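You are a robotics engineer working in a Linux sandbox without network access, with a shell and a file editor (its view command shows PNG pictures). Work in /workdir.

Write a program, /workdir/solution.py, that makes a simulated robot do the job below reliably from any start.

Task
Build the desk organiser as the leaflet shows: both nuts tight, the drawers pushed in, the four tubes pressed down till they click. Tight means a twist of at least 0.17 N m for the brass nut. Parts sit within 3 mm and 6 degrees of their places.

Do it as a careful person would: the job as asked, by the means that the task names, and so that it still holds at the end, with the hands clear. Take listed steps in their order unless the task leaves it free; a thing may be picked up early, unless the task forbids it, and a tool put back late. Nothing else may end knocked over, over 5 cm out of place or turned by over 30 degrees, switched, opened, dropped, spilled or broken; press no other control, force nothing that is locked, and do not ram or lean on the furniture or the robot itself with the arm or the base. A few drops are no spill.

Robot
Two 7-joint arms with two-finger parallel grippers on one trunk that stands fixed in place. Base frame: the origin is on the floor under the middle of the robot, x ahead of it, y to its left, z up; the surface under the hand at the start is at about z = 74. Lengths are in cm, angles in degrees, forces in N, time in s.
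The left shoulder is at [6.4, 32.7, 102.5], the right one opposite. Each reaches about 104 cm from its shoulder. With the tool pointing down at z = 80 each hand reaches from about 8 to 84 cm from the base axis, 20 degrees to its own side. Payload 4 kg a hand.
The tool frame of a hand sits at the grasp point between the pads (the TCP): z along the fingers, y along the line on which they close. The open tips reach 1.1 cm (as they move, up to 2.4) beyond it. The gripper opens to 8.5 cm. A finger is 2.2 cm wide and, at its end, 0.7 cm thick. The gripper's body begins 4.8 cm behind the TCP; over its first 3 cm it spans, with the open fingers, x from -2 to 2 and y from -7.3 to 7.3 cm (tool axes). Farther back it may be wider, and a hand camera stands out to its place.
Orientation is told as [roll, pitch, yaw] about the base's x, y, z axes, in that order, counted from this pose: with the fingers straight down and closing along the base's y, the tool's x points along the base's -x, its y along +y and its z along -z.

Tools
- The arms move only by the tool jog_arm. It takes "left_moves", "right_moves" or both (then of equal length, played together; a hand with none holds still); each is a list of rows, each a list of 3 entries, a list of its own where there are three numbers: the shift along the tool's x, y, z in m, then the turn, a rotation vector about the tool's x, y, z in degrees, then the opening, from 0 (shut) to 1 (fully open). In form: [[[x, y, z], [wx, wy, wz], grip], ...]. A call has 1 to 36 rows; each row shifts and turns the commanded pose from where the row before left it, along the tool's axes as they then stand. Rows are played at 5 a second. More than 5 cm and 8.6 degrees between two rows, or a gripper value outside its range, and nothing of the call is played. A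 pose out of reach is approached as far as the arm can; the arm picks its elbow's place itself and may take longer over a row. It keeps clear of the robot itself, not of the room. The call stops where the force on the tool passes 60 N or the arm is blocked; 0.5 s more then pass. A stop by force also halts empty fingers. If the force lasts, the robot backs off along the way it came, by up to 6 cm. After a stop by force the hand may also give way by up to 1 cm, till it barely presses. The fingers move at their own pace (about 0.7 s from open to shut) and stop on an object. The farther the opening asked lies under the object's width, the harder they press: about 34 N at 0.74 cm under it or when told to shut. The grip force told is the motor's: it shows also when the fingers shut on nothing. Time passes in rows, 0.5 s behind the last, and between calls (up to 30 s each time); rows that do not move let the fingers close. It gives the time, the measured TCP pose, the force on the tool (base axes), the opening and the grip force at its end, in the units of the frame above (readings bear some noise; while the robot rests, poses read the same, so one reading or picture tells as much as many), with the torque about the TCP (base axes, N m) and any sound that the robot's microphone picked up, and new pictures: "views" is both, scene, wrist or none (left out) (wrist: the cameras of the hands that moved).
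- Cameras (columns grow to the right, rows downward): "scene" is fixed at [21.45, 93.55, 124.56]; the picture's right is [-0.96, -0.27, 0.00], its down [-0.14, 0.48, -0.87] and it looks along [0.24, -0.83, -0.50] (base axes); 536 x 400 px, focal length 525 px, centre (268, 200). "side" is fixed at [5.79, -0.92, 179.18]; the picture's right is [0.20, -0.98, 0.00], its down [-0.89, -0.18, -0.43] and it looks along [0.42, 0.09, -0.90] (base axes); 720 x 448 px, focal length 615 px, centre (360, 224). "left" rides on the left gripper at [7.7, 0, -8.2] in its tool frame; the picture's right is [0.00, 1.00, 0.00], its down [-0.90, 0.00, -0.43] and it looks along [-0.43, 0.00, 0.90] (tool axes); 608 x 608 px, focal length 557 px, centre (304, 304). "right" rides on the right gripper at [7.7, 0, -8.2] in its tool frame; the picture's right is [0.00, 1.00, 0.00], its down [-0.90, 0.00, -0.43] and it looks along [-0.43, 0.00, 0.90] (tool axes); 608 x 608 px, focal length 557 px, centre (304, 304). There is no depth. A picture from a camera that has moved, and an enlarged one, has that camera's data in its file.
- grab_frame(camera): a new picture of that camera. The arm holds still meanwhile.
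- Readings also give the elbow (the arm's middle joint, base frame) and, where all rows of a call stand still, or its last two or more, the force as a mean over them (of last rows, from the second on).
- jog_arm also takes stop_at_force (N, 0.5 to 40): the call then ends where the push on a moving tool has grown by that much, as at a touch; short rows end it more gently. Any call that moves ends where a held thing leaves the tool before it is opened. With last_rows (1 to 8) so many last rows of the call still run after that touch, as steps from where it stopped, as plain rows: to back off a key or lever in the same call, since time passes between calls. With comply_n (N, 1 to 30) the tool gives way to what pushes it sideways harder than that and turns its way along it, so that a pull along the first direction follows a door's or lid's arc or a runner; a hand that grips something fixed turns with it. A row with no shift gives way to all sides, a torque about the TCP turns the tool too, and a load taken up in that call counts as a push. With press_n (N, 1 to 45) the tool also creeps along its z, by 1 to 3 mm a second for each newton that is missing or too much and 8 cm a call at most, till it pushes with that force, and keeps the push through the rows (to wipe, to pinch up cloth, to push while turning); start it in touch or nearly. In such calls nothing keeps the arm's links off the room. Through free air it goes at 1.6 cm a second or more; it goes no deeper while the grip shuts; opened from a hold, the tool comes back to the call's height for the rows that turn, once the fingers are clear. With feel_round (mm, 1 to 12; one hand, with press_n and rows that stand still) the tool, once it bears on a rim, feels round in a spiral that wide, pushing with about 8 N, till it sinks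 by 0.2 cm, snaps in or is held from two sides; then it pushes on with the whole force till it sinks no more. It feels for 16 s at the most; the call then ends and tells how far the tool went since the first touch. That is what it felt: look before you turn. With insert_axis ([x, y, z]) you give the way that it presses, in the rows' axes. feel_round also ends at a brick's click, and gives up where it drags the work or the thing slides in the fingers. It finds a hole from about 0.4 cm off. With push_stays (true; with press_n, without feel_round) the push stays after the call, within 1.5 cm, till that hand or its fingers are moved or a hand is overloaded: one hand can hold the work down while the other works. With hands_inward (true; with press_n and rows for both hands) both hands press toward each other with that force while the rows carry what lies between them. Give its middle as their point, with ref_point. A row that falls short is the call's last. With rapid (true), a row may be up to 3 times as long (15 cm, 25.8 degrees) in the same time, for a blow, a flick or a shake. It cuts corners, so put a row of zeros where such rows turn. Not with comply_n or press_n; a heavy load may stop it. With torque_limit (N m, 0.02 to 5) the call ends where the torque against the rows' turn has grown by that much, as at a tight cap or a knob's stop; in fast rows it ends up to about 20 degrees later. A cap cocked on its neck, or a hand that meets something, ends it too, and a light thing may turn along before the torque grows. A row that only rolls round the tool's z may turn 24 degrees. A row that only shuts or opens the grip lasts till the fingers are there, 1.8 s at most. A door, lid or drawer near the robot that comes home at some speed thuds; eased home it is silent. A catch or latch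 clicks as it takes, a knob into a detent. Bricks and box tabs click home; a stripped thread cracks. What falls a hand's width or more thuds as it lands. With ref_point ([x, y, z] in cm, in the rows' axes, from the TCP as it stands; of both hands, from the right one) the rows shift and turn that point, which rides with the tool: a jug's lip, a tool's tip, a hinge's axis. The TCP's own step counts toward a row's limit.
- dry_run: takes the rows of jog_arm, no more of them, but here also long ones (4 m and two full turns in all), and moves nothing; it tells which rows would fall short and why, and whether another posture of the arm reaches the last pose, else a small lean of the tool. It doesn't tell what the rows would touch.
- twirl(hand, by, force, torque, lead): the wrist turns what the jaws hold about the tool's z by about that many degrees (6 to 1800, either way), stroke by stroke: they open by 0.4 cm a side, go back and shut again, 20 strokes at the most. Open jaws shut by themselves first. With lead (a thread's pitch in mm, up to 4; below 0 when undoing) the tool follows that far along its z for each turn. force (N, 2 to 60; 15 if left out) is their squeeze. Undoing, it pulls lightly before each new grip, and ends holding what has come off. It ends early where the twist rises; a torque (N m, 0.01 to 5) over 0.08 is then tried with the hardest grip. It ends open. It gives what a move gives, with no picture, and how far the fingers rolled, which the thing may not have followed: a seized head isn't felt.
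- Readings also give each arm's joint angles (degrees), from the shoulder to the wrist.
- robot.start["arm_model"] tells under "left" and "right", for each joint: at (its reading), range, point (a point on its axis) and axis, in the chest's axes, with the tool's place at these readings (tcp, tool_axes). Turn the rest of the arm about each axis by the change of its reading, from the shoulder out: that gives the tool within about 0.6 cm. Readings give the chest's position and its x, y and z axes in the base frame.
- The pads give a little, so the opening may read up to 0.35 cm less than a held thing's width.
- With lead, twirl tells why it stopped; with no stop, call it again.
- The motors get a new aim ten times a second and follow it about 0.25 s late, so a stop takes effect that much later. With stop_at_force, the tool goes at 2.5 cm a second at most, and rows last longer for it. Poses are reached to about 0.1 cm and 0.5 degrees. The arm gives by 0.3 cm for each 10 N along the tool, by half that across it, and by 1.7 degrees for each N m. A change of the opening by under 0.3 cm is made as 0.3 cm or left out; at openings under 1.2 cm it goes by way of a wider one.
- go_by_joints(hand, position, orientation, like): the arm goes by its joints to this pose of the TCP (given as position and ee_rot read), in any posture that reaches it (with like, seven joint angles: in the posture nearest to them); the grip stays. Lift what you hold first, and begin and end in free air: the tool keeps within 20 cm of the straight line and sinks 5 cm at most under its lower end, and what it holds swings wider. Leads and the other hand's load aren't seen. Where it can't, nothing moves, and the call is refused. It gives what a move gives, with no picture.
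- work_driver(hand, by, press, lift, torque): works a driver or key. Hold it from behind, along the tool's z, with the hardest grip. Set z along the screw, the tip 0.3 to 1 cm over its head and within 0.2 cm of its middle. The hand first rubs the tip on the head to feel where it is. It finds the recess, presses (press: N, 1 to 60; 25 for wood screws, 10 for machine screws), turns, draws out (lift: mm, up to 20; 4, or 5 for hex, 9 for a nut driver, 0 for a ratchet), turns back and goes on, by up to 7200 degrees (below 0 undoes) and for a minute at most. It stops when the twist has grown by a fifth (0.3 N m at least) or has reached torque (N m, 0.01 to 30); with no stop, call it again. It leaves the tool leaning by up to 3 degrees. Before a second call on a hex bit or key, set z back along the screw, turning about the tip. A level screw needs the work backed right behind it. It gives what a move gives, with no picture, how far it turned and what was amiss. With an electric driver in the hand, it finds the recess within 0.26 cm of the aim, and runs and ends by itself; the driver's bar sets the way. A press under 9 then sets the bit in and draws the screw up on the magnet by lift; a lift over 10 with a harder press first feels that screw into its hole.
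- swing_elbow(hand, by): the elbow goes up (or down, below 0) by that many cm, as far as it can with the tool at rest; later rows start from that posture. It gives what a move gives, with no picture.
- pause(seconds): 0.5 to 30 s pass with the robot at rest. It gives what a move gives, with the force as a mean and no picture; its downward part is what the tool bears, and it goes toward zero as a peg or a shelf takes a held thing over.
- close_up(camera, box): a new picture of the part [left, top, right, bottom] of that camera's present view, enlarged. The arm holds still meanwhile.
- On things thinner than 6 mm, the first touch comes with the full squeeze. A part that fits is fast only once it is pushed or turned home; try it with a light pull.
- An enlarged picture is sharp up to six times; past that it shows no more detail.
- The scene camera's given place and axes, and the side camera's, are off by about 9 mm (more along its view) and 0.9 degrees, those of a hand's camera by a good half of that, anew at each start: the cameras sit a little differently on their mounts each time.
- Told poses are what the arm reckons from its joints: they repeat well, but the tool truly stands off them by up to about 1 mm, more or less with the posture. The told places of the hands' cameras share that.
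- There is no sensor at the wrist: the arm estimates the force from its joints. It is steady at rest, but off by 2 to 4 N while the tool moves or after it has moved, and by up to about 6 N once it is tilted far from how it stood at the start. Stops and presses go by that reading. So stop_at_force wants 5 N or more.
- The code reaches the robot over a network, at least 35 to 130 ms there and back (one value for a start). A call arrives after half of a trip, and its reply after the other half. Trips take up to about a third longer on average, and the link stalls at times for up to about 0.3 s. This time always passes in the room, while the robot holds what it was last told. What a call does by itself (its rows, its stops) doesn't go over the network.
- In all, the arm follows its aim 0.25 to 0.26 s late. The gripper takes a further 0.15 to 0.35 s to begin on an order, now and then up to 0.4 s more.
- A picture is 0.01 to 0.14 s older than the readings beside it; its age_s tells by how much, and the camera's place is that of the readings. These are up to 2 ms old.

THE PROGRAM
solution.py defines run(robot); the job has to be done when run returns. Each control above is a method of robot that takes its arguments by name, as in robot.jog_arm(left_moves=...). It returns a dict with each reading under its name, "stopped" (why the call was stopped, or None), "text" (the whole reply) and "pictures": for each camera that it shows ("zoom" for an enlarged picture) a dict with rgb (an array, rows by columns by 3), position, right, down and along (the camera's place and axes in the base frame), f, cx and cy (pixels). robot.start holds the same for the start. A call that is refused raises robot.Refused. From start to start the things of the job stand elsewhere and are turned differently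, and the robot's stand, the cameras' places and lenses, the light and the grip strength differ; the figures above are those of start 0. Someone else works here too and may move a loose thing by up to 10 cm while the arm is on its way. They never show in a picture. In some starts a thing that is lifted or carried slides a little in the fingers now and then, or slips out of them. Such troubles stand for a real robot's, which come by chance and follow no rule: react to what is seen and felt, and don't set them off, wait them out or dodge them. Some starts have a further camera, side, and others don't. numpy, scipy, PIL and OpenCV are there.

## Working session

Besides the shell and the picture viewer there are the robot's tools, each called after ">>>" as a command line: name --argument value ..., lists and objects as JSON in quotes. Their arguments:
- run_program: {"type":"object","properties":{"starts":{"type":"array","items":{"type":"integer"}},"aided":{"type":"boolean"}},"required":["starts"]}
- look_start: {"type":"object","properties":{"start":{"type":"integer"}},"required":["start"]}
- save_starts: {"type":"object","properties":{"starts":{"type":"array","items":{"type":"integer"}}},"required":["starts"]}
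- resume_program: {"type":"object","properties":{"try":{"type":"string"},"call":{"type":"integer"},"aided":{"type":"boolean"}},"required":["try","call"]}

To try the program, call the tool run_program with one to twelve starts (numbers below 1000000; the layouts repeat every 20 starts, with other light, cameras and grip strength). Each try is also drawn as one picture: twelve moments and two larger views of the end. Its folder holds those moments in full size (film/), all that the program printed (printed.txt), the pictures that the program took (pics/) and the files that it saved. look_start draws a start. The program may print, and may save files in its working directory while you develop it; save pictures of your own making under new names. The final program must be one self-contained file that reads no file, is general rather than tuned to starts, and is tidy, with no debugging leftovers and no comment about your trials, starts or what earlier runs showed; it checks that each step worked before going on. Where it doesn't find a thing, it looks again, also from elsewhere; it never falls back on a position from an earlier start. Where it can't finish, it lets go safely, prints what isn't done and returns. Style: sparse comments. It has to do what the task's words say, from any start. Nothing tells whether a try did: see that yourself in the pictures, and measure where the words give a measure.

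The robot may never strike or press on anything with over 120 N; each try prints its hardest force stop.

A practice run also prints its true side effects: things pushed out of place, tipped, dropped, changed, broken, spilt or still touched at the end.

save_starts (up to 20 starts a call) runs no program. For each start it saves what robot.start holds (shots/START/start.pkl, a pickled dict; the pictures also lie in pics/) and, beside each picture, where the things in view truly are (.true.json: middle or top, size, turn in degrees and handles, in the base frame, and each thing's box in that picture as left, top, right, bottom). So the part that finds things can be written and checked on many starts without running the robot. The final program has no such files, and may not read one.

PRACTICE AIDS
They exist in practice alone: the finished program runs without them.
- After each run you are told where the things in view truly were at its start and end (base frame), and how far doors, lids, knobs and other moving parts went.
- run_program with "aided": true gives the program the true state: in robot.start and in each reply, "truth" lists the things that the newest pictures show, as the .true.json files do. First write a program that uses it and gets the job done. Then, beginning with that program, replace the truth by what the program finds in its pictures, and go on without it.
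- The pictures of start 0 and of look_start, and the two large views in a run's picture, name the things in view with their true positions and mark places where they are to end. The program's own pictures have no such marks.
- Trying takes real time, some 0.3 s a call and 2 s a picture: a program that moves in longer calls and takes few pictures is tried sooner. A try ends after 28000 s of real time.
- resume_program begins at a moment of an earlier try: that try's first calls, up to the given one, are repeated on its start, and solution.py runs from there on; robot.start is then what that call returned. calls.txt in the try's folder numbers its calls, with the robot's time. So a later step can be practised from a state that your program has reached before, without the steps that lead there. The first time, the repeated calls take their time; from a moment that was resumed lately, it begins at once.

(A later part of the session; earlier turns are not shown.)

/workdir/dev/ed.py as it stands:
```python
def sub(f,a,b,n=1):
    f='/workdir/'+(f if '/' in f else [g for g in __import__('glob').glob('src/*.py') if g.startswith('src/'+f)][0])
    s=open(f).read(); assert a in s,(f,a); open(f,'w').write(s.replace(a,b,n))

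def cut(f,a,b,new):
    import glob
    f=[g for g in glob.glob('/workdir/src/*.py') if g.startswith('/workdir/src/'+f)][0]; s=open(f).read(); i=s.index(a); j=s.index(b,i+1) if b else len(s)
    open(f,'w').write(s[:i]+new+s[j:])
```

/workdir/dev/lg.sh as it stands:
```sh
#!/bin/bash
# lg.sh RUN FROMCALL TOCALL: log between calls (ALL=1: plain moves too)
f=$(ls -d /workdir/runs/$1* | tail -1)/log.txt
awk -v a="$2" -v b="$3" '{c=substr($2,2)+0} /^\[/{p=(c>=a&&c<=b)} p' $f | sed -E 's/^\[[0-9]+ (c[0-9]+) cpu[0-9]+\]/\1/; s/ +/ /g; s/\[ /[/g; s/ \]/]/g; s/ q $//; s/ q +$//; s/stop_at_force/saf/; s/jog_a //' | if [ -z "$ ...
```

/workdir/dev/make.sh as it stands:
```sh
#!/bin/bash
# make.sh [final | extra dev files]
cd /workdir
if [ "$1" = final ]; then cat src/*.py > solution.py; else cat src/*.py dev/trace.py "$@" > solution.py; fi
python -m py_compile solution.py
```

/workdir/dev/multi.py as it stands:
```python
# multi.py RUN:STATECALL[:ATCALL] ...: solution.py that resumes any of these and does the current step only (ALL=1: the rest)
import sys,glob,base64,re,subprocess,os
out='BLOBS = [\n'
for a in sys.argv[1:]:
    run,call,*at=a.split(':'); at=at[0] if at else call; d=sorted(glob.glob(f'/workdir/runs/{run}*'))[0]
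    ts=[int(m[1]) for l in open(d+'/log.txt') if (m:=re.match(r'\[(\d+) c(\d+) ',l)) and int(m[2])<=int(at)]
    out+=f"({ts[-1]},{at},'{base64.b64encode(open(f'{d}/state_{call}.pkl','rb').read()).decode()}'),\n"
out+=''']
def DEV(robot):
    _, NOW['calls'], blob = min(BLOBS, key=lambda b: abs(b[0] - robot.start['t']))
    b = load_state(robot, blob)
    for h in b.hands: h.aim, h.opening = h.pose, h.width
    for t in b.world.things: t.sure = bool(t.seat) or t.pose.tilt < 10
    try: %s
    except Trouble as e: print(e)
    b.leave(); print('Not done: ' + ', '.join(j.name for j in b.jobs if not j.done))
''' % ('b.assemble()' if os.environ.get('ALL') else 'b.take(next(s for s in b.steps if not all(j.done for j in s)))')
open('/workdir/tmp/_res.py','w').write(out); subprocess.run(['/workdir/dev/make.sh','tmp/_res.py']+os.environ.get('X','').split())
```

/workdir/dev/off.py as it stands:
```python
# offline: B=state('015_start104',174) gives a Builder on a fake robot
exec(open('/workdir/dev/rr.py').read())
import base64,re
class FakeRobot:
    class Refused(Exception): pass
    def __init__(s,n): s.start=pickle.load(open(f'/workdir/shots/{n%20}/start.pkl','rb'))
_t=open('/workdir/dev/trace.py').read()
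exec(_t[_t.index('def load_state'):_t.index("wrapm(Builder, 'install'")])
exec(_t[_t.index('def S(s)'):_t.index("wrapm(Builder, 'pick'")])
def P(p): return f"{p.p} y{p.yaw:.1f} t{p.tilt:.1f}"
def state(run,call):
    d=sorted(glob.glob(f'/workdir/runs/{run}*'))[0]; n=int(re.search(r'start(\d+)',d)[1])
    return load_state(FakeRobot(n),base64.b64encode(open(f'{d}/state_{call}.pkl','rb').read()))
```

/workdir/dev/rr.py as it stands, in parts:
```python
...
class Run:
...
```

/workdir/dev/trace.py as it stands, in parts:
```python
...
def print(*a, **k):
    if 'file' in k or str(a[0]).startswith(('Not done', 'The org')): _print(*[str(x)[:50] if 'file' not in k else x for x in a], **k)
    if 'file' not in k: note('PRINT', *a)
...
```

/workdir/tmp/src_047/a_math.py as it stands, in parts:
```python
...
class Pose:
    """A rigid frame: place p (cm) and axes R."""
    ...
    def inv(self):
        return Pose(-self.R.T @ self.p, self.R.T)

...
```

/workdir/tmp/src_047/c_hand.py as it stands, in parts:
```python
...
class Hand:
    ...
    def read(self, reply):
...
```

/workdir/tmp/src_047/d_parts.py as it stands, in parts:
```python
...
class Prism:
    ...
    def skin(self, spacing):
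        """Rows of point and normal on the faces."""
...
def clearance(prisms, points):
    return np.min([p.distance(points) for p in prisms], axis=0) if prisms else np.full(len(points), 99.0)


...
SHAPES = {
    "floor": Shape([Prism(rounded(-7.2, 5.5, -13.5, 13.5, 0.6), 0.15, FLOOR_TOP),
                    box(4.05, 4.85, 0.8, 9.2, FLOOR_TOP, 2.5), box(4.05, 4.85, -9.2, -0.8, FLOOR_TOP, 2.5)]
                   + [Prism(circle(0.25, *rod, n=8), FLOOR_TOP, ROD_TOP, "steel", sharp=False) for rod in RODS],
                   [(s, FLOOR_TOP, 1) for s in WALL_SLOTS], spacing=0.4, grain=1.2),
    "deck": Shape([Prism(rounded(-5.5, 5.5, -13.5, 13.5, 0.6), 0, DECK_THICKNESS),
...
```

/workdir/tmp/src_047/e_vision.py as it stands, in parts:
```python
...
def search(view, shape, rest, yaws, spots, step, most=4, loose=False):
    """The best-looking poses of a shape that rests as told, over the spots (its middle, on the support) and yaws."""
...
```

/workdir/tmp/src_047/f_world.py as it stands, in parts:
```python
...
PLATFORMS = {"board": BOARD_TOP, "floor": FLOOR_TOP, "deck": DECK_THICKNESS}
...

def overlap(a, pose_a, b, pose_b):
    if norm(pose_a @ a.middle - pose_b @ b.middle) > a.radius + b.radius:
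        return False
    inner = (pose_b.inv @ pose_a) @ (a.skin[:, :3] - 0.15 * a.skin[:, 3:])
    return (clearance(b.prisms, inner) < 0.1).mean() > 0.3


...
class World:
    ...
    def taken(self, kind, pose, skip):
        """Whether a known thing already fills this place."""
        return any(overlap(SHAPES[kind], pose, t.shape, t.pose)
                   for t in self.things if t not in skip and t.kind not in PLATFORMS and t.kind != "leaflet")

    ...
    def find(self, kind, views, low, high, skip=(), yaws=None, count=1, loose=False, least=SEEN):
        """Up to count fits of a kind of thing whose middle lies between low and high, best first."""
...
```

```bash
cd /workdir && cat > tmp/t1.py <<'EOF'
exec(open('dev/off.py').read())
R=Run('048_start1025')
import glob
st=sorted(int(re.search(r'state_(\d+)',f)[1]) for f in glob.glob('runs/048_start1025/state_*.pkl'))
print(st)
B=state('048_start1025',max(s for s in st if s<760))
W=B.world
f=R.t['fits'][186]; print(type(f), f if not isinstance(f,dict) else f.keys())
EOF
python tmp/t1.py 2>&1 | cut -c1-400; cat dev/rr.py | head -60; grep -n "def clearance" -A22 src/d_parts.py; grep -n "def room_between" -A16 src/d_parts.py
```

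```text
[59, 84, 163, 195, 221, 286, 401, 485, 531, 551, 615, 640, 659, 715, 751, 787, 873, 912, 930, 948]
<class 'dict'> dict_keys(['tag', 'kind', 'pose', 'views', 'cams', 'q', 'before', 'members', 'blockers'])
# load a run: R=load('runs/006_start0'); R.view(n)
exec(open('/workdir/dev/lib.py').read())
from PIL import Image
class Run:
    def __init__(s,d):
        if not d.startswith('runs'): d=sorted(glob.glob(f'/workdir/runs/{d}*'))[0]
        s.d=d; s.t=pickle.load(open(d+'/trace.pkl','rb'))
    def view(s,n):
        v=s.t['views'][n]; p,R,white=s.t['mounts'][v['side']]
        tool=Pose(*v['tool']); ax=tool.R@CAMERA.R
        rgb=np.array(Image.open(f'{s.d}/v{n:03d}.png').convert('RGB'))
        w=View(dict(rgb=rgb,right=ax[:,0],down=ax[:,1],along=ax[:,2],f=v['f'],cx=304,cy=304),tool.p,Pose(p,R),v['width'],white); w.n=n; w.side=v['side']
        return w
    def fit(s,i,k=-1,up=2,crop=True):
        f=s.t['fits'][i]; v=s.view(f['views'][k]); v.camera=Pose(*f['cams'][k]); pose=Pose(*f['pose'])
        shape=SHAPES.get(f['kind'])
        if shape is None:
            ms=[(k,SHAPES[k],Pose(p,R)) for k,p,R in f['members']]; pl=("floor", "wall", "deck", "cheek", "divider")
            shape=Assembly([m[1:] for m in ms if m[0] in pl],[m[1:] for m in ms if m[0] not in pl]); shape.corners=shape.edges[:,:3]
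        im=overlay(v,[(shape,pose)],[(SHAPES.get(k) or gripper(k),Pose(p,R),m) for k,p,R,m in f['blockers']],up)
        if crop:
            u=v.project(pose@shape.corners)*up; a=np.clip(u.min(0)-30,0,608*up).astype(int); b=np.clip(u.max(0)+30,0,608*up).astype(int)
            if (b-a).min()>10: im=im[a[1]:b[1],a[0]:b[0]]
        return (f"{i} {f['tag']} {f['kind']} q{f['q']:.2f}",im)
158:def clearance(prisms, points):
159-    return np.min([p.distance(points) for p in prisms], axis=0) if prisms else np.full(len(points), 99.0)
160-
161-
162-def slot(x, y, length):
163-    return oblong(x - length / 2 - 0.02, x + length / 2 + 0.02, y - 0.32, y + 0.32)
164-
165-
166-def tab(x, length, root, way):
167-    shank, tip = sorted((root, root + 0.66 * way)), sorted((root + 0.66 * way, root + 0.8 * way))
168-    return [box(x - length / 2, x + length / 2, -0.3, 0.3, *shank),
169-            box(x - length / 2 + 0.14, x + length / 2 - 0.14, -0.16, 0.16, *tip)]
170-
171-
172-def tube(length, paint):
173-    return Shape([Prism(circle(1.5), 0, length, paint), Prism(circle(1.0), -0.66, 0, paint),
174-                  Prism(circle(0.86), -0.8, -0.66, paint)], [(circle(1.32), length, 1)])
175-
176-
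177-# Frames: x to the back, y to the left, z up from the face that the part rests on when built in.
178-BOARD_TOP, FLOOR_TOP, WALL_HEIGHT, DECK_THICKNESS, ROD_TOP = 1.3, 1.3, 4.2, 0.9, 7.3
179-DECK_TOP = FLOOR_TOP + WALL_HEIGHT + DECK_THICKNESS
180-WALL_SLOTS = [slot(x, y, 2.0) for x in (-2.8, 2.8) for y in (-10, 0, 10)]
150:def room_between(a, pose_a, b, pose_b, horizon=1.5):
151-    """About how far apart two shapes are, up to the horizon."""
152-    d = pose_a.inv @ pose_b
153-    if norm(d @ b.middle - np.clip(d @ b.middle, a.low, a.high)) > b.radius + horizon:
154-        return horizon
155-    return min(a.distance(d @ b.hull, horizon), b.distance(d.inv @ a.hull, horizon))
156-
157-
158-def clearance(prisms, points):
159-    return np.min([p.distance(points) for p in prisms], axis=0) if prisms else np.full(len(points), 99.0)
160-
161-
162-def slot(x, y, length):
163-    return oblong(x - length / 2 - 0.02, x + length / 2 + 0.02, y - 0.32, y + 0.32)
164-
165-
166-def tab(x, length, root, way):
```

```bash
cd /workdir && cat > tmp/t1.py <<'EOF'
exec(open('dev/off.py').read())
R=Run('048_start1025')
B=state('048_start1025',751)
W=B.world
def share(kind,pose,t,thr):
    a=SHAPES[kind]
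    inner=(t.pose.inv@pose)@(a.skin[:,:3]-0.15*a.skin[:,3:])
    return clearance(t.shape.prisms,inner)<thr
for i in range(183,212):
    f=R.t['fits'][i]
    if f['kind']!='cheek': continue
    pose=Pose(*f['pose'])
    tot=np.any([share('cheek',pose,t,0) for t in W.things if t.kind!='leaflet' and t.kind!='cheek'],axis=0).mean()
    print(i,f['tag'],P(pose),'q%.2f'%f['q'],'deck %.2f %.2f'%(share('cheek',pose,B.deck,0).mean(),share('cheek',pose,B.deck,-0.1).mean()),'all %.2f'%tot)
EOF
python tmp/t1.py 2>&1 | cut -c1-200
```

```text
183 find [65.9   0.96 85.85] y0.8 t165.0 q0.65 deck 0.62 0.45 all 0.62
184 find [64.03  0.47 81.11] y175.2 t4.1 q0.64 deck 0.44 0.24 all 0.44
185 find [66.38  1.   85.84] y-1.2 t163.0 q0.70 deck 0.55 0.37 all 0.55
186 find [65.09  0.68 80.62] y0.6 t6.3 q0.64 deck 0.56 0.38 all 0.56
187 find [66.27  1.   85.84] y-178.2 t169.6 q0.65 deck 0.61 0.44 all 0.61
188 find [65.96  0.62 86.55] y0.8 t177.2 q0.85 deck 1.00 0.98 all 1.00
189 find [66.73  0.91 84.98] y175.6 t168.6 q0.70 deck 0.56 0.38 all 0.56
190 find [67.34  0.31 79.52] y174.8 t6.7 q0.78 deck 0.58 0.46 all 0.64
191 find [63.77  0.76 82.1 ] y-104.1 t91.0 q0.67 deck 0.61 0.42 all 0.61
192 refit [63.94  0.95 82.61] y-163.1 t90.0 q0.23 deck 0.62 0.50 all 0.62
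193 find [65.43  0.2  81.12] y158.0 t106.9 q0.54 deck 0.43 0.32 all 0.45
194 find [66.38  0.93 85.83] y-5.6 t162.7 q0.63 deck 0.49 0.29 all 0.49
195 find [64.5   0.62 82.92] y-38.2 t73.2 q0.65 deck 0.58 0.39 all 0.58
196 find [62.82  0.66 82.49] y-14.5 t80.6 q0.64 deck 0.56 0.40 all 0.56
197 find [64.96  1.   85.01] y-5.9 t172.7 q0.66 deck 0.47 0.34 all 0.47
200 find [55.03 37.78 75.26] y-2.7 t0.1 q0.89 deck 0.00 0.00 all 0.13
201 find [62.06 14.94 80.71] y-1.1 t90.3 q0.62 deck 0.00 0.00 all 0.00
202 find [60.11  9.76 79.99] y92.0 t167.8 q0.63 deck 0.07 0.00 all 0.08
203 find [59.96  8.14 77.83] y41.4 t77.2 q0.57 deck 0.00 0.00 all 0.00
204 find [66.22  0.93 81.61] y1.9 t16.8 q0.63 deck 0.41 0.12 all 0.41
205 find [66.52  0.41 81.01] y-2.2 t7.8 q0.70 deck 0.73 0.52 all 0.73
206 find [63.05  1.6  85.07] y148.5 t56.7 q0.63 deck 0.02 0.00 all 0.03
207 find [66.55  0.44 81.28] y0.3 t5.6 q0.68 deck 0.82 0.55 all 0.82
208 find [65.71  0.97 83.96] y-1.0 t159.0 q0.68 deck 0.47 0.33 all 0.48
209 find [63.59  0.85 82.59] y62.4 t93.3 q0.74 deck 0.56 0.40 all 0.56
210 find [64.21  0.62 80.7 ] y-0.5 t9.0 q0.64 deck 0.46 0.32 all 0.46
211 find [66.44  0.35 81.42] y-1.2 t10.1 q0.71 deck 0.61 0.42 all 0.61
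```

```bash
cd /workdir && cat > tmp/e1.py <<'EOF'
exec(open('dev/ed.py').read())
sub('f','''def overlap(a, pose_a, b, pose_b):''','''def overlap(a, pose_a, b, pose_b, margin=0.1):''')
sub('f','''    return (clearance(b.prisms, inner) < 0.1).mean() > 0.3''','''    return (clearance(b.prisms, inner) < margin).mean() > 0.3''')
sub('f','''        return any(overlap(SHAPES[kind], pose, t.shape, t.pose)
                   for t in self.things if t not in skip and t.kind not in PLATFORMS and t.kind != "leaflet")''',
'''        return any(overlap(SHAPES[kind], pose, t.shape, t.pose, 0 if t.kind == "deck" else 0.1)
                   for t in self.things if t not in skip and t.kind not in ("board", "floor", "leaflet"))''')
EOF
python tmp/e1.py && dev/make.sh && W=170 ALL=1 dev/lg.sh 048_start1025 715 752 | grep -v "^ *$" | head -50
```

```text
c715 look 134 left [59.47 -2.71 101.57] y-125.0 t174.2
c715 FIT 181 find cheek [132, 133, 134] [64.55 0.49 80.56] y-4.7 t8.2 q0.68 s0.70 c0.89 n404 
c715 DRAG lift False [65. 0. 81.] 8
c715 PRINT inner cheek: no way to hold the inner cheek was found
c715 === JOB outer cheek
c717 l 9 [59.89 2.54 97.97] [-6.9 5.4 8.8] F [0.3 1.2 -0.2] w 8.53 0.1 q [13 51 -36 47 18 87 133] 
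c718 look 135 left [59.89 2.54 97.97] y-171.2 t171.2
c720 l 36 [60.19 3.51 97.95] [3.2 3.7 -73.2] F [0.6 0.3 1.3] w 8.53 0.1 q [41 48 28 49 -16 87 -128] 
c721 l 5 [60.27 3.62 97.98] [3.8 3.6 -49.2] F [-1.4 0.3 1.3] w 8.53 0.1
c722 look 136 left [60.27 3.62 97.98] y130.8 t174.9
c722 FIT 182 find cheek [135, 136] [63.13 0.81 82.53] y-67.4 t87.9 q0.61 s0.67 c0.83 n410 
c724 l 36 [60.17 3.21 101.07] [-5.7 1.2 30.7] F [0.3 1.3 1.5] w 8.53 0.1 q [15 45 -29 51 17 84 112] 
c725 l 6 [60.15 3.1 101.45] [-6.7 1. -1.1] F [-0.3 0.5 -0.3] w 8.53 0.1
c726 look 137 left [60.15 3.1 101.45] y178.9 t173.2
c728 l 36 [61.38 5.07 101.42] [-0.2 -1.2 -86.2] F [-0.3 1.9 -0.2] w 8.53 0.0 q [33 46 19 43 -15 92 -114] 
c729 l 6 [61.57 5.28 101.41] [0.8 -1.4 -55.1] F [-1.8 -0.1 0.9] w 8.53 0.0
c730 look 138 left [61.57 5.28 101.41] y124.9 t178.3
c732 l 35 [60.16 -2.23 101.4] [-6.5 -0.3 55.1] F [-1. 1.2 -0.1] w 8.53 0.1 q [26 46 -19 45 14 84 85] 
c733 look 139 left [60.16 -2.23 101.4] y-124.9 t173.5
c733 FIT 183 find cheek [137, 138, 139] [65.9 0.96 85.85] y0.8 t165.0 q0.65 s0.66 c0.92 n361 
c735 l 9 [51.98 2.22 106.86] [-4.8 9. 8.9] F [0.9 0.6 -0.2] w 8.53 0.0 q [16 41 -32 48 10 97 130] 
c736 look 140 left [51.98 2.22 106.86] y-171.1 t169.9
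c738 l 36 [52.78 4.56 106.76] [1.8 7.5 -73.2] F [-1.4 0.5 -0.7] w 8.53 0.1 q [47 39 29 50 -11 98 -130] 
c739 l 5 [52.83 4.73 106.8] [2.4 7.4 -49.6] F [-0.8 1.5 1.2] w 8.53 0.2
c740 look 141 left [52.83 4.73 106.8] y130.4 t172.4
c740 FIT 184 find cheek [140, 141] [64.03 0.47 81.11] y175.2 t4.1 q0.64 s0.65 c0.92 n246 
c742 l 36 [58.8 2.93 102.4] [-5.7 2.6 30.6] F [0.3 0.5 0.1] w 8.53 0.1 q [16 44 -29 51 15 85 112] 
c743 l 6 [59.52 2.72 101.87] [-6.3 2.1 -1.1] F [-0.4 1.6 0.8] w 8.53 0.2
c744 look 142 left [59.52 2.72 101.87] y178.9 t173.3
c746 l 36 [60.68 4.49 101.8] [-0.6 -0.2 -86.2] F [-1.1 0.1 0.2] w 8.53 0.1 q [34 47 21 42 -15 94 -114] 
c747 l 6 [60.79 4.8 101.8] [0.1 -0.4 -54.9] F [0.2 1.6 1.5] w 8.53 0.1
c748 look 143 left [60.79 4.8 101.8] y125.1 t179.4
c750 l 35 [59.4 -2.76 101.78] [-5.9 0.1 55.] F [1.2 -0.6 0.2] w 8.53 0.1 q [28 46 -17 44 12 85 86] 
c751 look 144 left [59.4 -2.76 101.78] y-125.0 t174.1
c751 FIT 185 find cheek [142, 143, 144] [66.38 1. 85.84] y-1.2 t163.0 q0.70 s0.71 c0.91 n380 
c751 DRAG lift False [66. 1. 86.] 163
c751 PRINT outer cheek: no way to hold the outer cheek was found
c751 === JOB inner cheek
```

```bash
cd /workdir && W=170 dev/lg.sh 048_start1025 655 714 | grep -v " look " | head -40; grep -n "DROP\|drop" runs/048_start1025/log.txt | cut -c1-150 | tail -5
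```

```text
c655 ! r 8 {'saf': 14} [68.29 8.1 89.05] [-0.2 -15.2 61.3] F [-0.2 -1. 3.8] w 3.0 43.5
c656 ! r 20 {'saf': 28} [68.31 8.17 88.94] [-0.3 -15.8 61.3] F [-1.6 -1.2 1.] w 3.0 44.2 q [-134 -73 -96 39 -87 90 -127] ['heard: snap', 'stopped in row 19 (right hand): 
c659 FIT 172 base organiser [122] [65.9 0.61 74.01] y1.2 t0.0 q0.88 s0.91 c0.92 n114 d[0.02 -0.04 -0. -0.04 0.02 -0.09]
c659 FIT 173 fit pink [122] [68.43 8.39 80.38] y1.2 t0.3 q0.93 s0.97 c0.89 n153 d[-0.01 0.02 -0.02 -0.04 0.25 0.]
c659 off pink tube [-0.01 0.02 -0.02] [-0.04 0.25 0.]
c659 === JOB inner cheek
c659 PICK cheek left tool [54.84 33.29 80.73] yaw -3 tilt 0 pt [0. 0. 3.4] w 0.6 cost 3.00
c664 go_by l 0 [40.03 25.98 108.03] [0.1 0. -2.7] F [1.1 1.4 0.1] w 1.56 0.0 q [-37 11 -58 93 10 81 160] 
c667 FIT 174 refit cheek [123] [54.84 33.26 75.27] y-2.7 t0.0 q0.69 s0.79 c0.80 n240 d[0.01 -0.02 0.03 0.08 -0.02 -0.05]
c667 FIT 175 find cheek [123] [55.82 33.21 75.93] y177.6 t14.2 q0.73 s0.76 c0.88 n182 
c669 FIT 176 refit cheek [123, 124] [54.85 33.28 75.27] y-3.0 t0.0 q0.75 s0.79 c0.86 n473 d[0.01 0.02 -0. -0.01 -0. -0.37]
c669 FIT 177 find cheek [124] [54.74 33.31 76.13] y176.7 t2.0 q0.78 s0.80 c0.89 n263 
c671 ! l 6 {'saf': 8} [54.81 33.28 80.71] [0.1 0.1 -3.] F [-1.3 0.7 3.3] w 1.56 0.2
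c673 PLACE left tool [65.96 -2.18 85.9] yaw 1 tilt 0 pt [0. 0. 3.4] w 0.6 cost 7.15
c675 ! l 11 [63.51 5.78 97.69] [-2.7 -4.6 0.5] F [-1.2 0.3 1.4] w 1.59 0.0 q [10 50 -41 51 32 82 139] ['heard: thud']
c675 HARNESS drop cheek 7 of 18 [63.51 5.78 97.69]
c676 PRINT inner cheek: the cheek slipped out of the fingers
c677 ! pause l 0 {'seconds': 0.5} [63.55 5.67 97.69] [-2.7 -4.6 0.5] F [-1.2 0. 0.9] w 0.0 35.1 q [10 50 -41 51 32 82 139] 
c678 ! pause r 0 {'seconds': 0.5} [26.11 -56.09 105.82] [0.1 -0.1 61.] F [-0.2 -0.6 -1.7] w 3.96 0.0 q [-158 -26 -76 102 -25 85 -33] 
c686 FIT 178 find cheek [125, 126] [66.21 6.47 80.43] y0.6 t7.9 q0.65 s0.67 c0.90 n243 
c697 FIT 179 find cheek [127, 128, 129] [66.52 1.72 82.36] y-55.9 t4.9 q0.59 s0.72 c0.73 n552 
c704 FIT 180 find cheek [130, 131] [64.11 0.44 80.92] y-3.6 t2.9 q0.67 s0.68 c0.92 n298 
112:[215 c95 cpu62]  HARNESS drop wall 7 of 13 [65.51  2.73 84.86]
515:[1230 c417 cpu229]  HARNESS drop drawer 5 of 14 [51.71  9.69 93.44]
863:[1716 c675 cpu308]  HARNESS drop cheek 7 of 18 [63.51  5.78 97.69]
```

```bash
cd /workdir && ALL=1 python dev/multi.py 048_start1025:659:675 && tail -3 solution.py | cut -c1-200
```

```text
    try: b.assemble()
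    except Trouble as e: print(e)
    b.leave(); print('Not done: ' + ', '.join(j.name for j in b.jobs if not j.done))
```

>>> resume_program --try "runs/048_start1025" --call 675 --aided true

```text
start 1025: the program ran to its end; ended at 2354 s after 280 calls; force stops 0; side effects: none; picture: runs/049_start1025/film.png
truly, at the start (base frame, cm): organiser floor middle [64.8, 0.8, 77.6], turned -88.0 degrees; handled deck middle [49.3, 0.9, 77.9], turned -95.0 degrees; side wall middle [66.5, 37.3, 77.4], turned -93.0 degrees; side wall middle [66.3, 32.8, 77.4], turned -93.0 degrees; side wall middle [66.1, 28.3, 77.4], turned -93.0 degrees; little drawer middle [54.3, -21.4, 77.2], turned -90.0 degrees; little drawer middle [54.3, -33.6, 77.2], turned -90.0 degrees; forked cheek middle [55.0, 37.8, 77.1], turned -93.0 degrees; forked cheek middle [54.8, 33.3, 77.1], turned -93.0 degrees; tape reel middle [53.4, 24.4, 76.9], turned -93.0 degrees; note divider middle [65.8, 21.8, 78.6], turned -93.0 degrees; brass nut middle [47.5, 37.1, 76.0], turned 87.0 degrees; brass nut middle [48.2, 41.0, 76.0], turned -13.0 degrees; pencil tube middle [69.0, -30.3, 79.4], turned 90.0 degrees; pencil tube middle [69.0, -19.1, 79.4], turned 90.0 degrees; pencil tube middle [54.0, -43.4, 75.5], turned 177.0 degrees
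truly, at the end (base frame, cm): organiser floor middle [69.8, 1.4, 77.6], turned -85.0 degrees; handled deck middle [70.6, 1.5, 83.4], turned -85.0 degrees; side wall middle [69.7, 11.4, 77.4], turned -85.0 degrees; side wall middle [70.6, 1.5, 77.4], turned -85.0 degrees; side wall middle [71.6, -8.5, 77.4], turned -85.0 degrees; little drawer middle [54.0, -7.0, 75.9], turned -90.0 degrees; little drawer middle [60.3, -3.6, 79.8], turned -85.0 degrees; forked cheek middle [70.9, -1.3, 82.2], turned -85.0 degrees; forked cheek middle [71.2, -4.1, 82.2], turned -85.0 degrees; tape reel middle [71.1, -2.8, 83.5], turned -84.0 degrees; note divider middle [71.4, -6.7, 83.7], turned -85.0 degrees; brass nut middle [71.5, 13.5, 81.1], turned 25.0 degrees; brass nut middle [73.7, -10.2, 81.1], turned -35.0 degrees; pencil tube middle [69.0, -30.3, 79.4], turned 90.0 degrees; pencil tube middle [69.0, -19.1, 79.4], turned 90.0 degrees; pencil tube middle [41.3, 0.4, 75.5], turned -126.0 degrees
Not done:
```

View /workdir/runs/049_start1025/film.png

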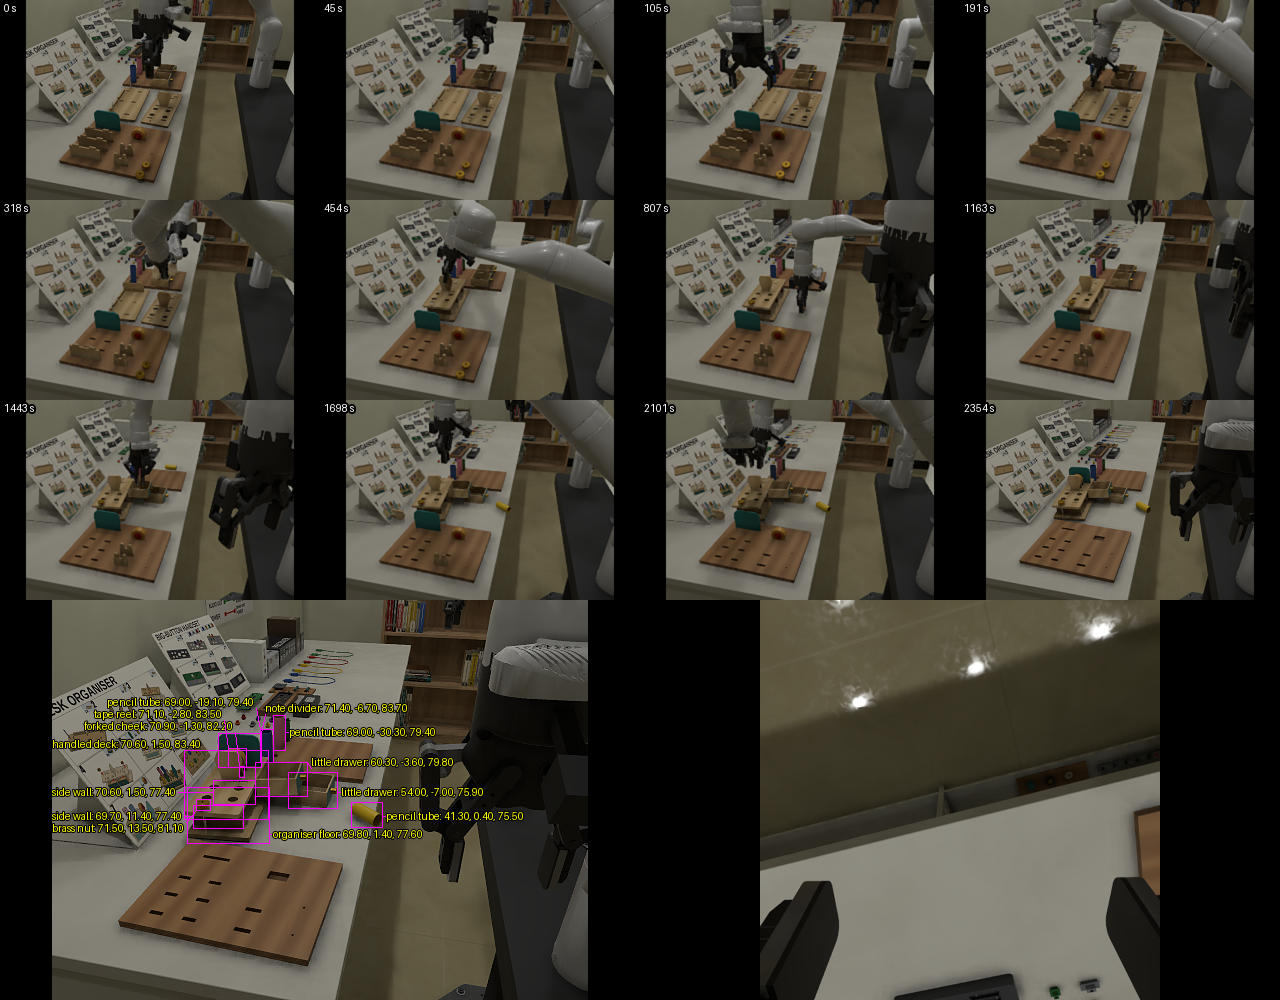

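```bash
cd /workdir && grep -E "PRINT|JOB|off |FIT .* (base|fit drawer)" runs/049_start1025/log.txt | cut -c1-170 | tail -60
```

```text
[0 c675 cpu0] === JOB inner cheek
[1937 c748 cpu71] PRINT inner cheek: the cheek is not where it was
[1973 c766 cpu74]   FIT 12 base organiser [18] [65.89  0.61 73.97] y0.9 t0.0 q0.38 s0.45 c0.78 n411 d[-0.01 -0.   -0.04  0.02 -0.01 -0.24]
[1973 c766 cpu74] PRINT inner cheek: the organiser is not where it was
[1992 c776 cpu75]   FIT 13 base organiser [19] [70.55  1.36 73.97] y5.5 t0.0 q0.82 s0.83 c0.97 n765 d[ 0.19  0.01 -0.04 -0.01 -0.    0.62]
[1992 c776 cpu75]   FIT 14 base organiser [19] [70.55  1.36 73.97] y5.5 t0.0 q0.82 s0.83 c0.97 n765 d[ 0.19 -0.05 -0.04 -0.01 -0.    1.05]
[1992 c776 cpu76]   FIT 15 base organiser [19] [70.55  1.36 73.97] y5.5 t0.0 q0.82 s0.83 c0.97 n765 d[ 0.    0.   -0.    0.   -0.    0.01]
[2067 c810 cpu87]   FIT 21 base organiser [25] [70.58  1.37 74.01] y5.5 t0.0 q0.74 s0.74 c0.97 n470 d[ 0.03  0.    0.04 -0.04 -0.    0.  ]
[2073 c814 cpu87]   FIT 22 base organiser [26] [70.59  1.45 74.01] y5.3 t0.0 q0.87 s0.88 c0.91 n319 d[ 0.01  0.08 -0.    0.02  0.01 -0.18]
[2073 c814 cpu87]   FIT 23 base organiser [26] [70.59  1.45 73.97] y5.3 t0.0 q0.87 s0.88 c0.91 n319 d[ 0.01  0.08 -0.04  0.02  0.01 -0.18]
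[2080 c819 cpu88]   FIT 25 base organiser [27] [70.57  1.37 74.  ] y5.4 t0.1 q0.78 s0.79 c0.97 n756 d[-0.01  0.01 -0.01 -0.01  0.   -0.04]
[2080 c819 cpu88]      off inner cheek [ 0.03  0.03 -0.01] [ 0.1  -0.12 -0.17]
[2080 c819 cpu88] === JOB outer cheek
[2224 c882 cpu124]   FIT 37 base organiser [39] [70.61  1.34 74.01] y5.5 t0.1 q0.82 s0.83 c0.97 n553 d[ 0.04 -0.03  0.   -0.03  0.    0.08]
[2231 c887 cpu124]   FIT 38 base organiser [40] [70.59  1.46 73.99] y5.4 t0.0 q0.88 s0.90 c0.92 n248 d[-0.    0.12 -0.02  0.07  0.02 -0.16]
[2231 c887 cpu124]   FIT 39 base organiser [40] [70.59  1.46 73.97] y5.4 t0.0 q0.88 s0.89 c0.92 n248 d[-0.    0.12 -0.04  0.07  0.01 -0.16]
[2241 c894 cpu125]   FIT 41 base organiser [41] [70.64  1.37 73.99] y5.5 t0.1 q0.85 s0.85 c0.97 n854 d[ 0.04  0.02 -0.01  0.03  0.   -0.04]
[2241 c894 cpu126]      off outer cheek [-0.09  0.01  0.04] [ 0.11 -0.06 -0.09]
[2241 c894 cpu126] === JOB divider
[2282 c911 cpu128]   FIT 46 base organiser [44] [70.61  1.47 73.98] y5.4 t0.0 q0.81 s0.87 c0.84 n775 d[-0.03  0.11 -0.01  0.01  0.   -0.05]
[2290 c917 cpu128]   FIT 47 base organiser [45] [70.6   1.48 73.98] y5.4 t0.0 q0.88 s0.88 c0.93 n1075 d[-0.    0.01  0.    0.03 -0.   -0.01]
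[2290 c917 cpu128]      off divider [ 0.21 -0.04 -0.14] [-0.14 -0.07 -0.1 ]
[2290 c917 cpu128] === JOB reel
[2315 c931 cpu135]   FIT 53 base organiser [48] [70.72  0.9  73.97] y5.1 t0.0 q0.62 s0.78 c0.73 n131 d[ 0.06 -0.59 -0.01  0.04  0.02 -0.3 ]
[2335 c946 cpu136]   FIT 54 base organiser [49] [70.69  0.93 73.97] y5.5 t0.0 q0.61 s0.70 c0.79 n328 d[-0.02  0.03 -0.   -0.05 -0.02  0.41]
[2335 c946 cpu136]      off reel [ 0.02 -0.02  0.05] [ 0.43 -0.   -0.  ]
[2348 c953 cpu138]   FIT 56 base organiser [50] [70.59  1.37 73.97] y5.5 t0.0 q0.81 s0.81 c0.96 n1239 d[-0.06  0.45 -0.    0.01  0.   -0.04]
[2348 c953 cpu138]   FIT 57 fit drawer [50] [69.58  6.22 75.27] y5.9 t0.0 q0.02 s0.55 c0.04 n91 d[-0.04 -0.07 -0.   -0.02 -0.01  0.37]
[2348 c953 cpu138]      off left drawer [-0.04 -0.07 -0.  ] [-0.02 -0.01  0.37]
[2348 c953 cpu138]   FIT 58 fit drawer [50] [70.41 -3.43 75.27] y5.3 t0.0 q0.03 s0.66 c0.04 n96 d[-0.14  0.24 -0.   -0.01 -0.   -0.16]
[2348 c953 cpu138]      off right drawer [-0.14  0.24 -0.  ] [-0.01 -0.   -0.16]
[2348 c953 cpu138]      off inner cheek [-0.02  0.02  0.01] [-0.51  0.13 -0.17]
[2348 c953 cpu138]      off outer cheek [ 0.02  0.01 -0.04] [0.47 0.03 0.69]
[2348 c953 cpu138]      off divider [ 0.03 -0.07 -0.09] [-0.17  0.38 -0.49]
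[2348 c953 cpu138]      off reel [-0.03 -0.04  0.03] [ 0.17  0.   -0.06]
[2354 c955 cpu138] PRINT Not done: 
```

```bash
cd /workdir && for d in runs/047_* runs/048_* runs/040_*; do n=$(grep -n "JOB reel" $d/log.txt | tail -1 | cut -d: -f1); [ -n "$n" ] && tail -n +$n $d/log.txt | grep "fit drawer" | sed -E 's/.*(q[0-9.]+ s[0-9.]+ c[0-9.]+ n[0-9]+).*/\1/' | tr '\n' '|' | sed "s/^/$(basename $d) /"; echo; done; sed -n '/^class Fit/,/^def /p' src/e_vision.py | head -120
```

```text
047_start200 q0.90 s0.97 c0.88 n86|q0.89 s0.95 c0.89 n91|
047_start201 q0.87 s0.93 c0.89 n84|q0.81 s0.88 c0.87 n89|
047_start202 q0.84 s0.91 c0.87 n87|q0.78 s0.91 c0.81 n95|
047_start203 q0.89 s0.93 c0.92 n88|q0.86 s0.89 c0.92 n94|
047_start204 q0.90 s0.94 c0.93 n85|q0.86 s0.92 c0.88 n96|
047_start205 q0.60 s0.69 c0.82 n81|q0.84 s0.91 c0.87 n86|
047_start206 q0.90 s0.94 c0.90 n90|q0.85 s0.90 c0.88 n94|
047_start207 q0.89 s0.99 c0.84 n88|q0.86 s0.94 c0.87 n94|
047_start208 q0.79 s0.85 c0.87 n89|q0.77 s0.85 c0.84 n94|
047_start209 q0.79 s0.94 c0.79 n89|q0.81 s0.95 c0.80 n95|
048_start1020 q0.88 s0.93 c0.89 n87|q0.75 s0.83 c0.85 n93|
048_start1021 q0.84 s0.88 c0.91 n86|q0.79 s0.83 c0.92 n92|
048_start1023 q0.80 s0.85 c0.89 n84|q0.79 s0.85 c0.88 n92|

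048_start1027 q0.75 s0.82 c0.87 n83|q0.68 s0.80 c0.80 n93|

048_start1030 q0.90 s0.94 c0.91 n86|q0.77 s0.82 c0.88 n93|
048_start1032 q0.76 s0.83 c0.86 n83|q0.76 s0.79 c0.92 n90|
040_start151 q0.82 s0.93 c0.84 n83|q0.78 s0.82 c0.92 n87|
040_start152 q0.86 s0.90 c0.92 n88|q0.76 s0.93 c0.77 n95|
040_start153 q0.83 s0.87 c0.92 n86|q0.86 s0.90 c0.91 n89|
040_start161 q0.92 s0.96 c0.92 n84|q0.85 s0.90 c0.89 n91|
040_start162 q0.87 s0.91 c0.90 n88|q0.70 s0.81 c0.81 n94|
040_start164 q0.84 s0.88 c0.95 n83|q0.82 s0.87 c0.88 n95|
040_start166 q0.75 s0.79 c0.95 n84|q0.81 s0.85 c0.90 n93|
040_start168 q0.89 s0.94 c0.89 n83|q0.91 s0.96 c0.92 n89|
040_start177 q0.87 s0.93 c0.89 n84|q0.75 s0.79 c0.91 n89|
040_start178 q0.88 s0.93 c0.90 n82|q0.94 s0.98 c0.93 n90|
class Fit:
    """Pulls a shape's edges onto those in the pictures; the prior is an information matrix about centre."""

    def __init__(self, shape, pose, views, prior, blockers=(), reach=0.4, centre=None):
        self.shape, self.views, self.blockers = shape, views, blockers
        centre = centre or pose
        for k, share in enumerate((1, 1, 0.6, 0.4, 0.25, 0.15, 0.1, 0.1)):
            if k in (0, 2, 5):
                seen = [(view, view.visible_edges(shape, pose, blockers)) for view in views]
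                seen = [(view, edges) for view, edges in seen if len(edges) > 3]
            found = []
            for view, edges in seen:
                pixels = max(2.0, share * reach * view.scale(pose @ shape.middle))
                found.append((view, edges[:, :3], pixels, *view.find_edges(edges, pose, pixels)))
            for _ in range(3):
                information, pull, support = prior.copy(), prior @ pose.offset(centre), [np.zeros(1)]
                for view, local, pixels, targets, normals, weights in found:
                    q = view.camera.inv @ (pose @ local)
                    miss = ((targets - view.project(pose @ local)) * normals).sum(1)
                    grad = view.f / q[:, 2:] * np.c_[normals, -(normals * q[:, :2]).sum(1) / q[:, 2]] @ view.camera.R.T @ pose.R
                    J = np.c_[grad, np.radians(np.cross(local, grad))]
                    w = np.minimum(weights, 1) / (1 + (miss / (0.3 * pixels)) ** 2) ** 2
                    w /= max(1.0, 0.3 * pixels) ** 2 * max(1.0, len(miss) / 40)
                    information += J.T @ (J * w[:, None])
                    pull += J.T @ (w * miss)
                    support.append(np.minimum(weights * 2, 1) * (abs(miss) < max(1.2, 0.035 * view.scale(pose @ shape.middle))))
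                pose = pose.nudged(np.linalg.solve(information, pull))
        self.hits = [(view, view.cells(targets), hit) for (view, _, _, targets, *_), hit in zip(found, support[1:])]
        support = np.concatenate(support)
        strengths = np.concatenate([np.zeros(1)] + [weights for *_, weights in found])
        self.contrast = float((support * np.sqrt(np.minimum(strengths / 5, 1))).mean())
        self.pose, self.information, self.support, self.count = pose, information, float(support.mean()), len(support)

    def discount(self):
        """Takes no support from edges that other things explain."""
        near = [(shape, pose) for shape, pose, _ in self.blockers
                if norm(pose @ shape.middle - self.pose.p) < shape.radius + self.shape.radius + 8]
        own = [hit[~np.any([0 * hit] + [view.tracing(*other)[cells] for other in near], axis=0)]
               for view, cells, hit in self.hits]
        self.support = min(self.support, float(np.concatenate([np.zeros(1 + self.count // 40), *own]).mean()) + 0.03)
        return self

    def matches(self):
        return [np.concatenate(m) for m in zip(*(v.colour_match(self.shape, self.pose, self.blockers) for v in self.views))]

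    @property
    def colour(self):
        paints, match = self.matches
        _, kind, counts = np.unique(paints, return_inverse=True, return_counts=True)
        weight = counts[kind] ** -0.5
        return float((match @ weight + 0.25) / (weight.sum() + 0.5))

    @property
    def marks(self):
        """How clearly the faces of a second colour show where they should, from -1 to 1."""
        paints, match = self.matches
        return float(np.tanh((2 * match[paints != self.shape.paints[0]] - 1).sum() / 10))

    @property
    def quality(self):
        return self.support * min(1.0, self.colour / 0.9) * self.count / (self.count + 4)


def some(rows, n):
```

```bash
cd /workdir && cat > tmp/t2.py <<'EOF'
import glob,re,collections
o=collections.defaultdict(list)
for d in glob.glob('runs/04[078]_*')+glob.glob('runs/039_*'):
    t=open(d+'/log.txt').read(); i=t.rfind('JOB reel')
    if i<0: continue
    t=t[i:]; j=t.find('fit drawer')
    if j<0: continue
    for m in re.finditer(r'fit (\w+) \[.*? q([\d.]+) s([\d.]+) c([\d.]+) n(\d+)',t[j-10:]): o[m[1]].append((float(m[4]),float(m[3]),int(m[5])))
for k,v in o.items(): print(k,len(v),sorted(v)[:5])
EOF
python tmp/t2.py
```

```text
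drawer 72 [(0.77, 0.93, 95), (0.79, 0.94, 89), (0.8, 0.8, 93), (0.8, 0.95, 95), (0.81, 0.81, 94)]
cheek 72 [(0.64, 0.86, 126), (0.64, 0.91, 127), (0.65, 0.89, 220), (0.75, 0.95, 128), (0.78, 0.89, 143)]
divider 36 [(0.97, 0.81, 198), (0.97, 0.92, 197), (0.97, 0.94, 196), (0.97, 0.94, 198), (0.97, 0.95, 197)]
reel 36 [(0.71, 0.83, 114), (0.71, 0.97, 117), (0.72, 0.86, 114), (0.73, 0.94, 113), (0.75, 0.9, 114)]
```

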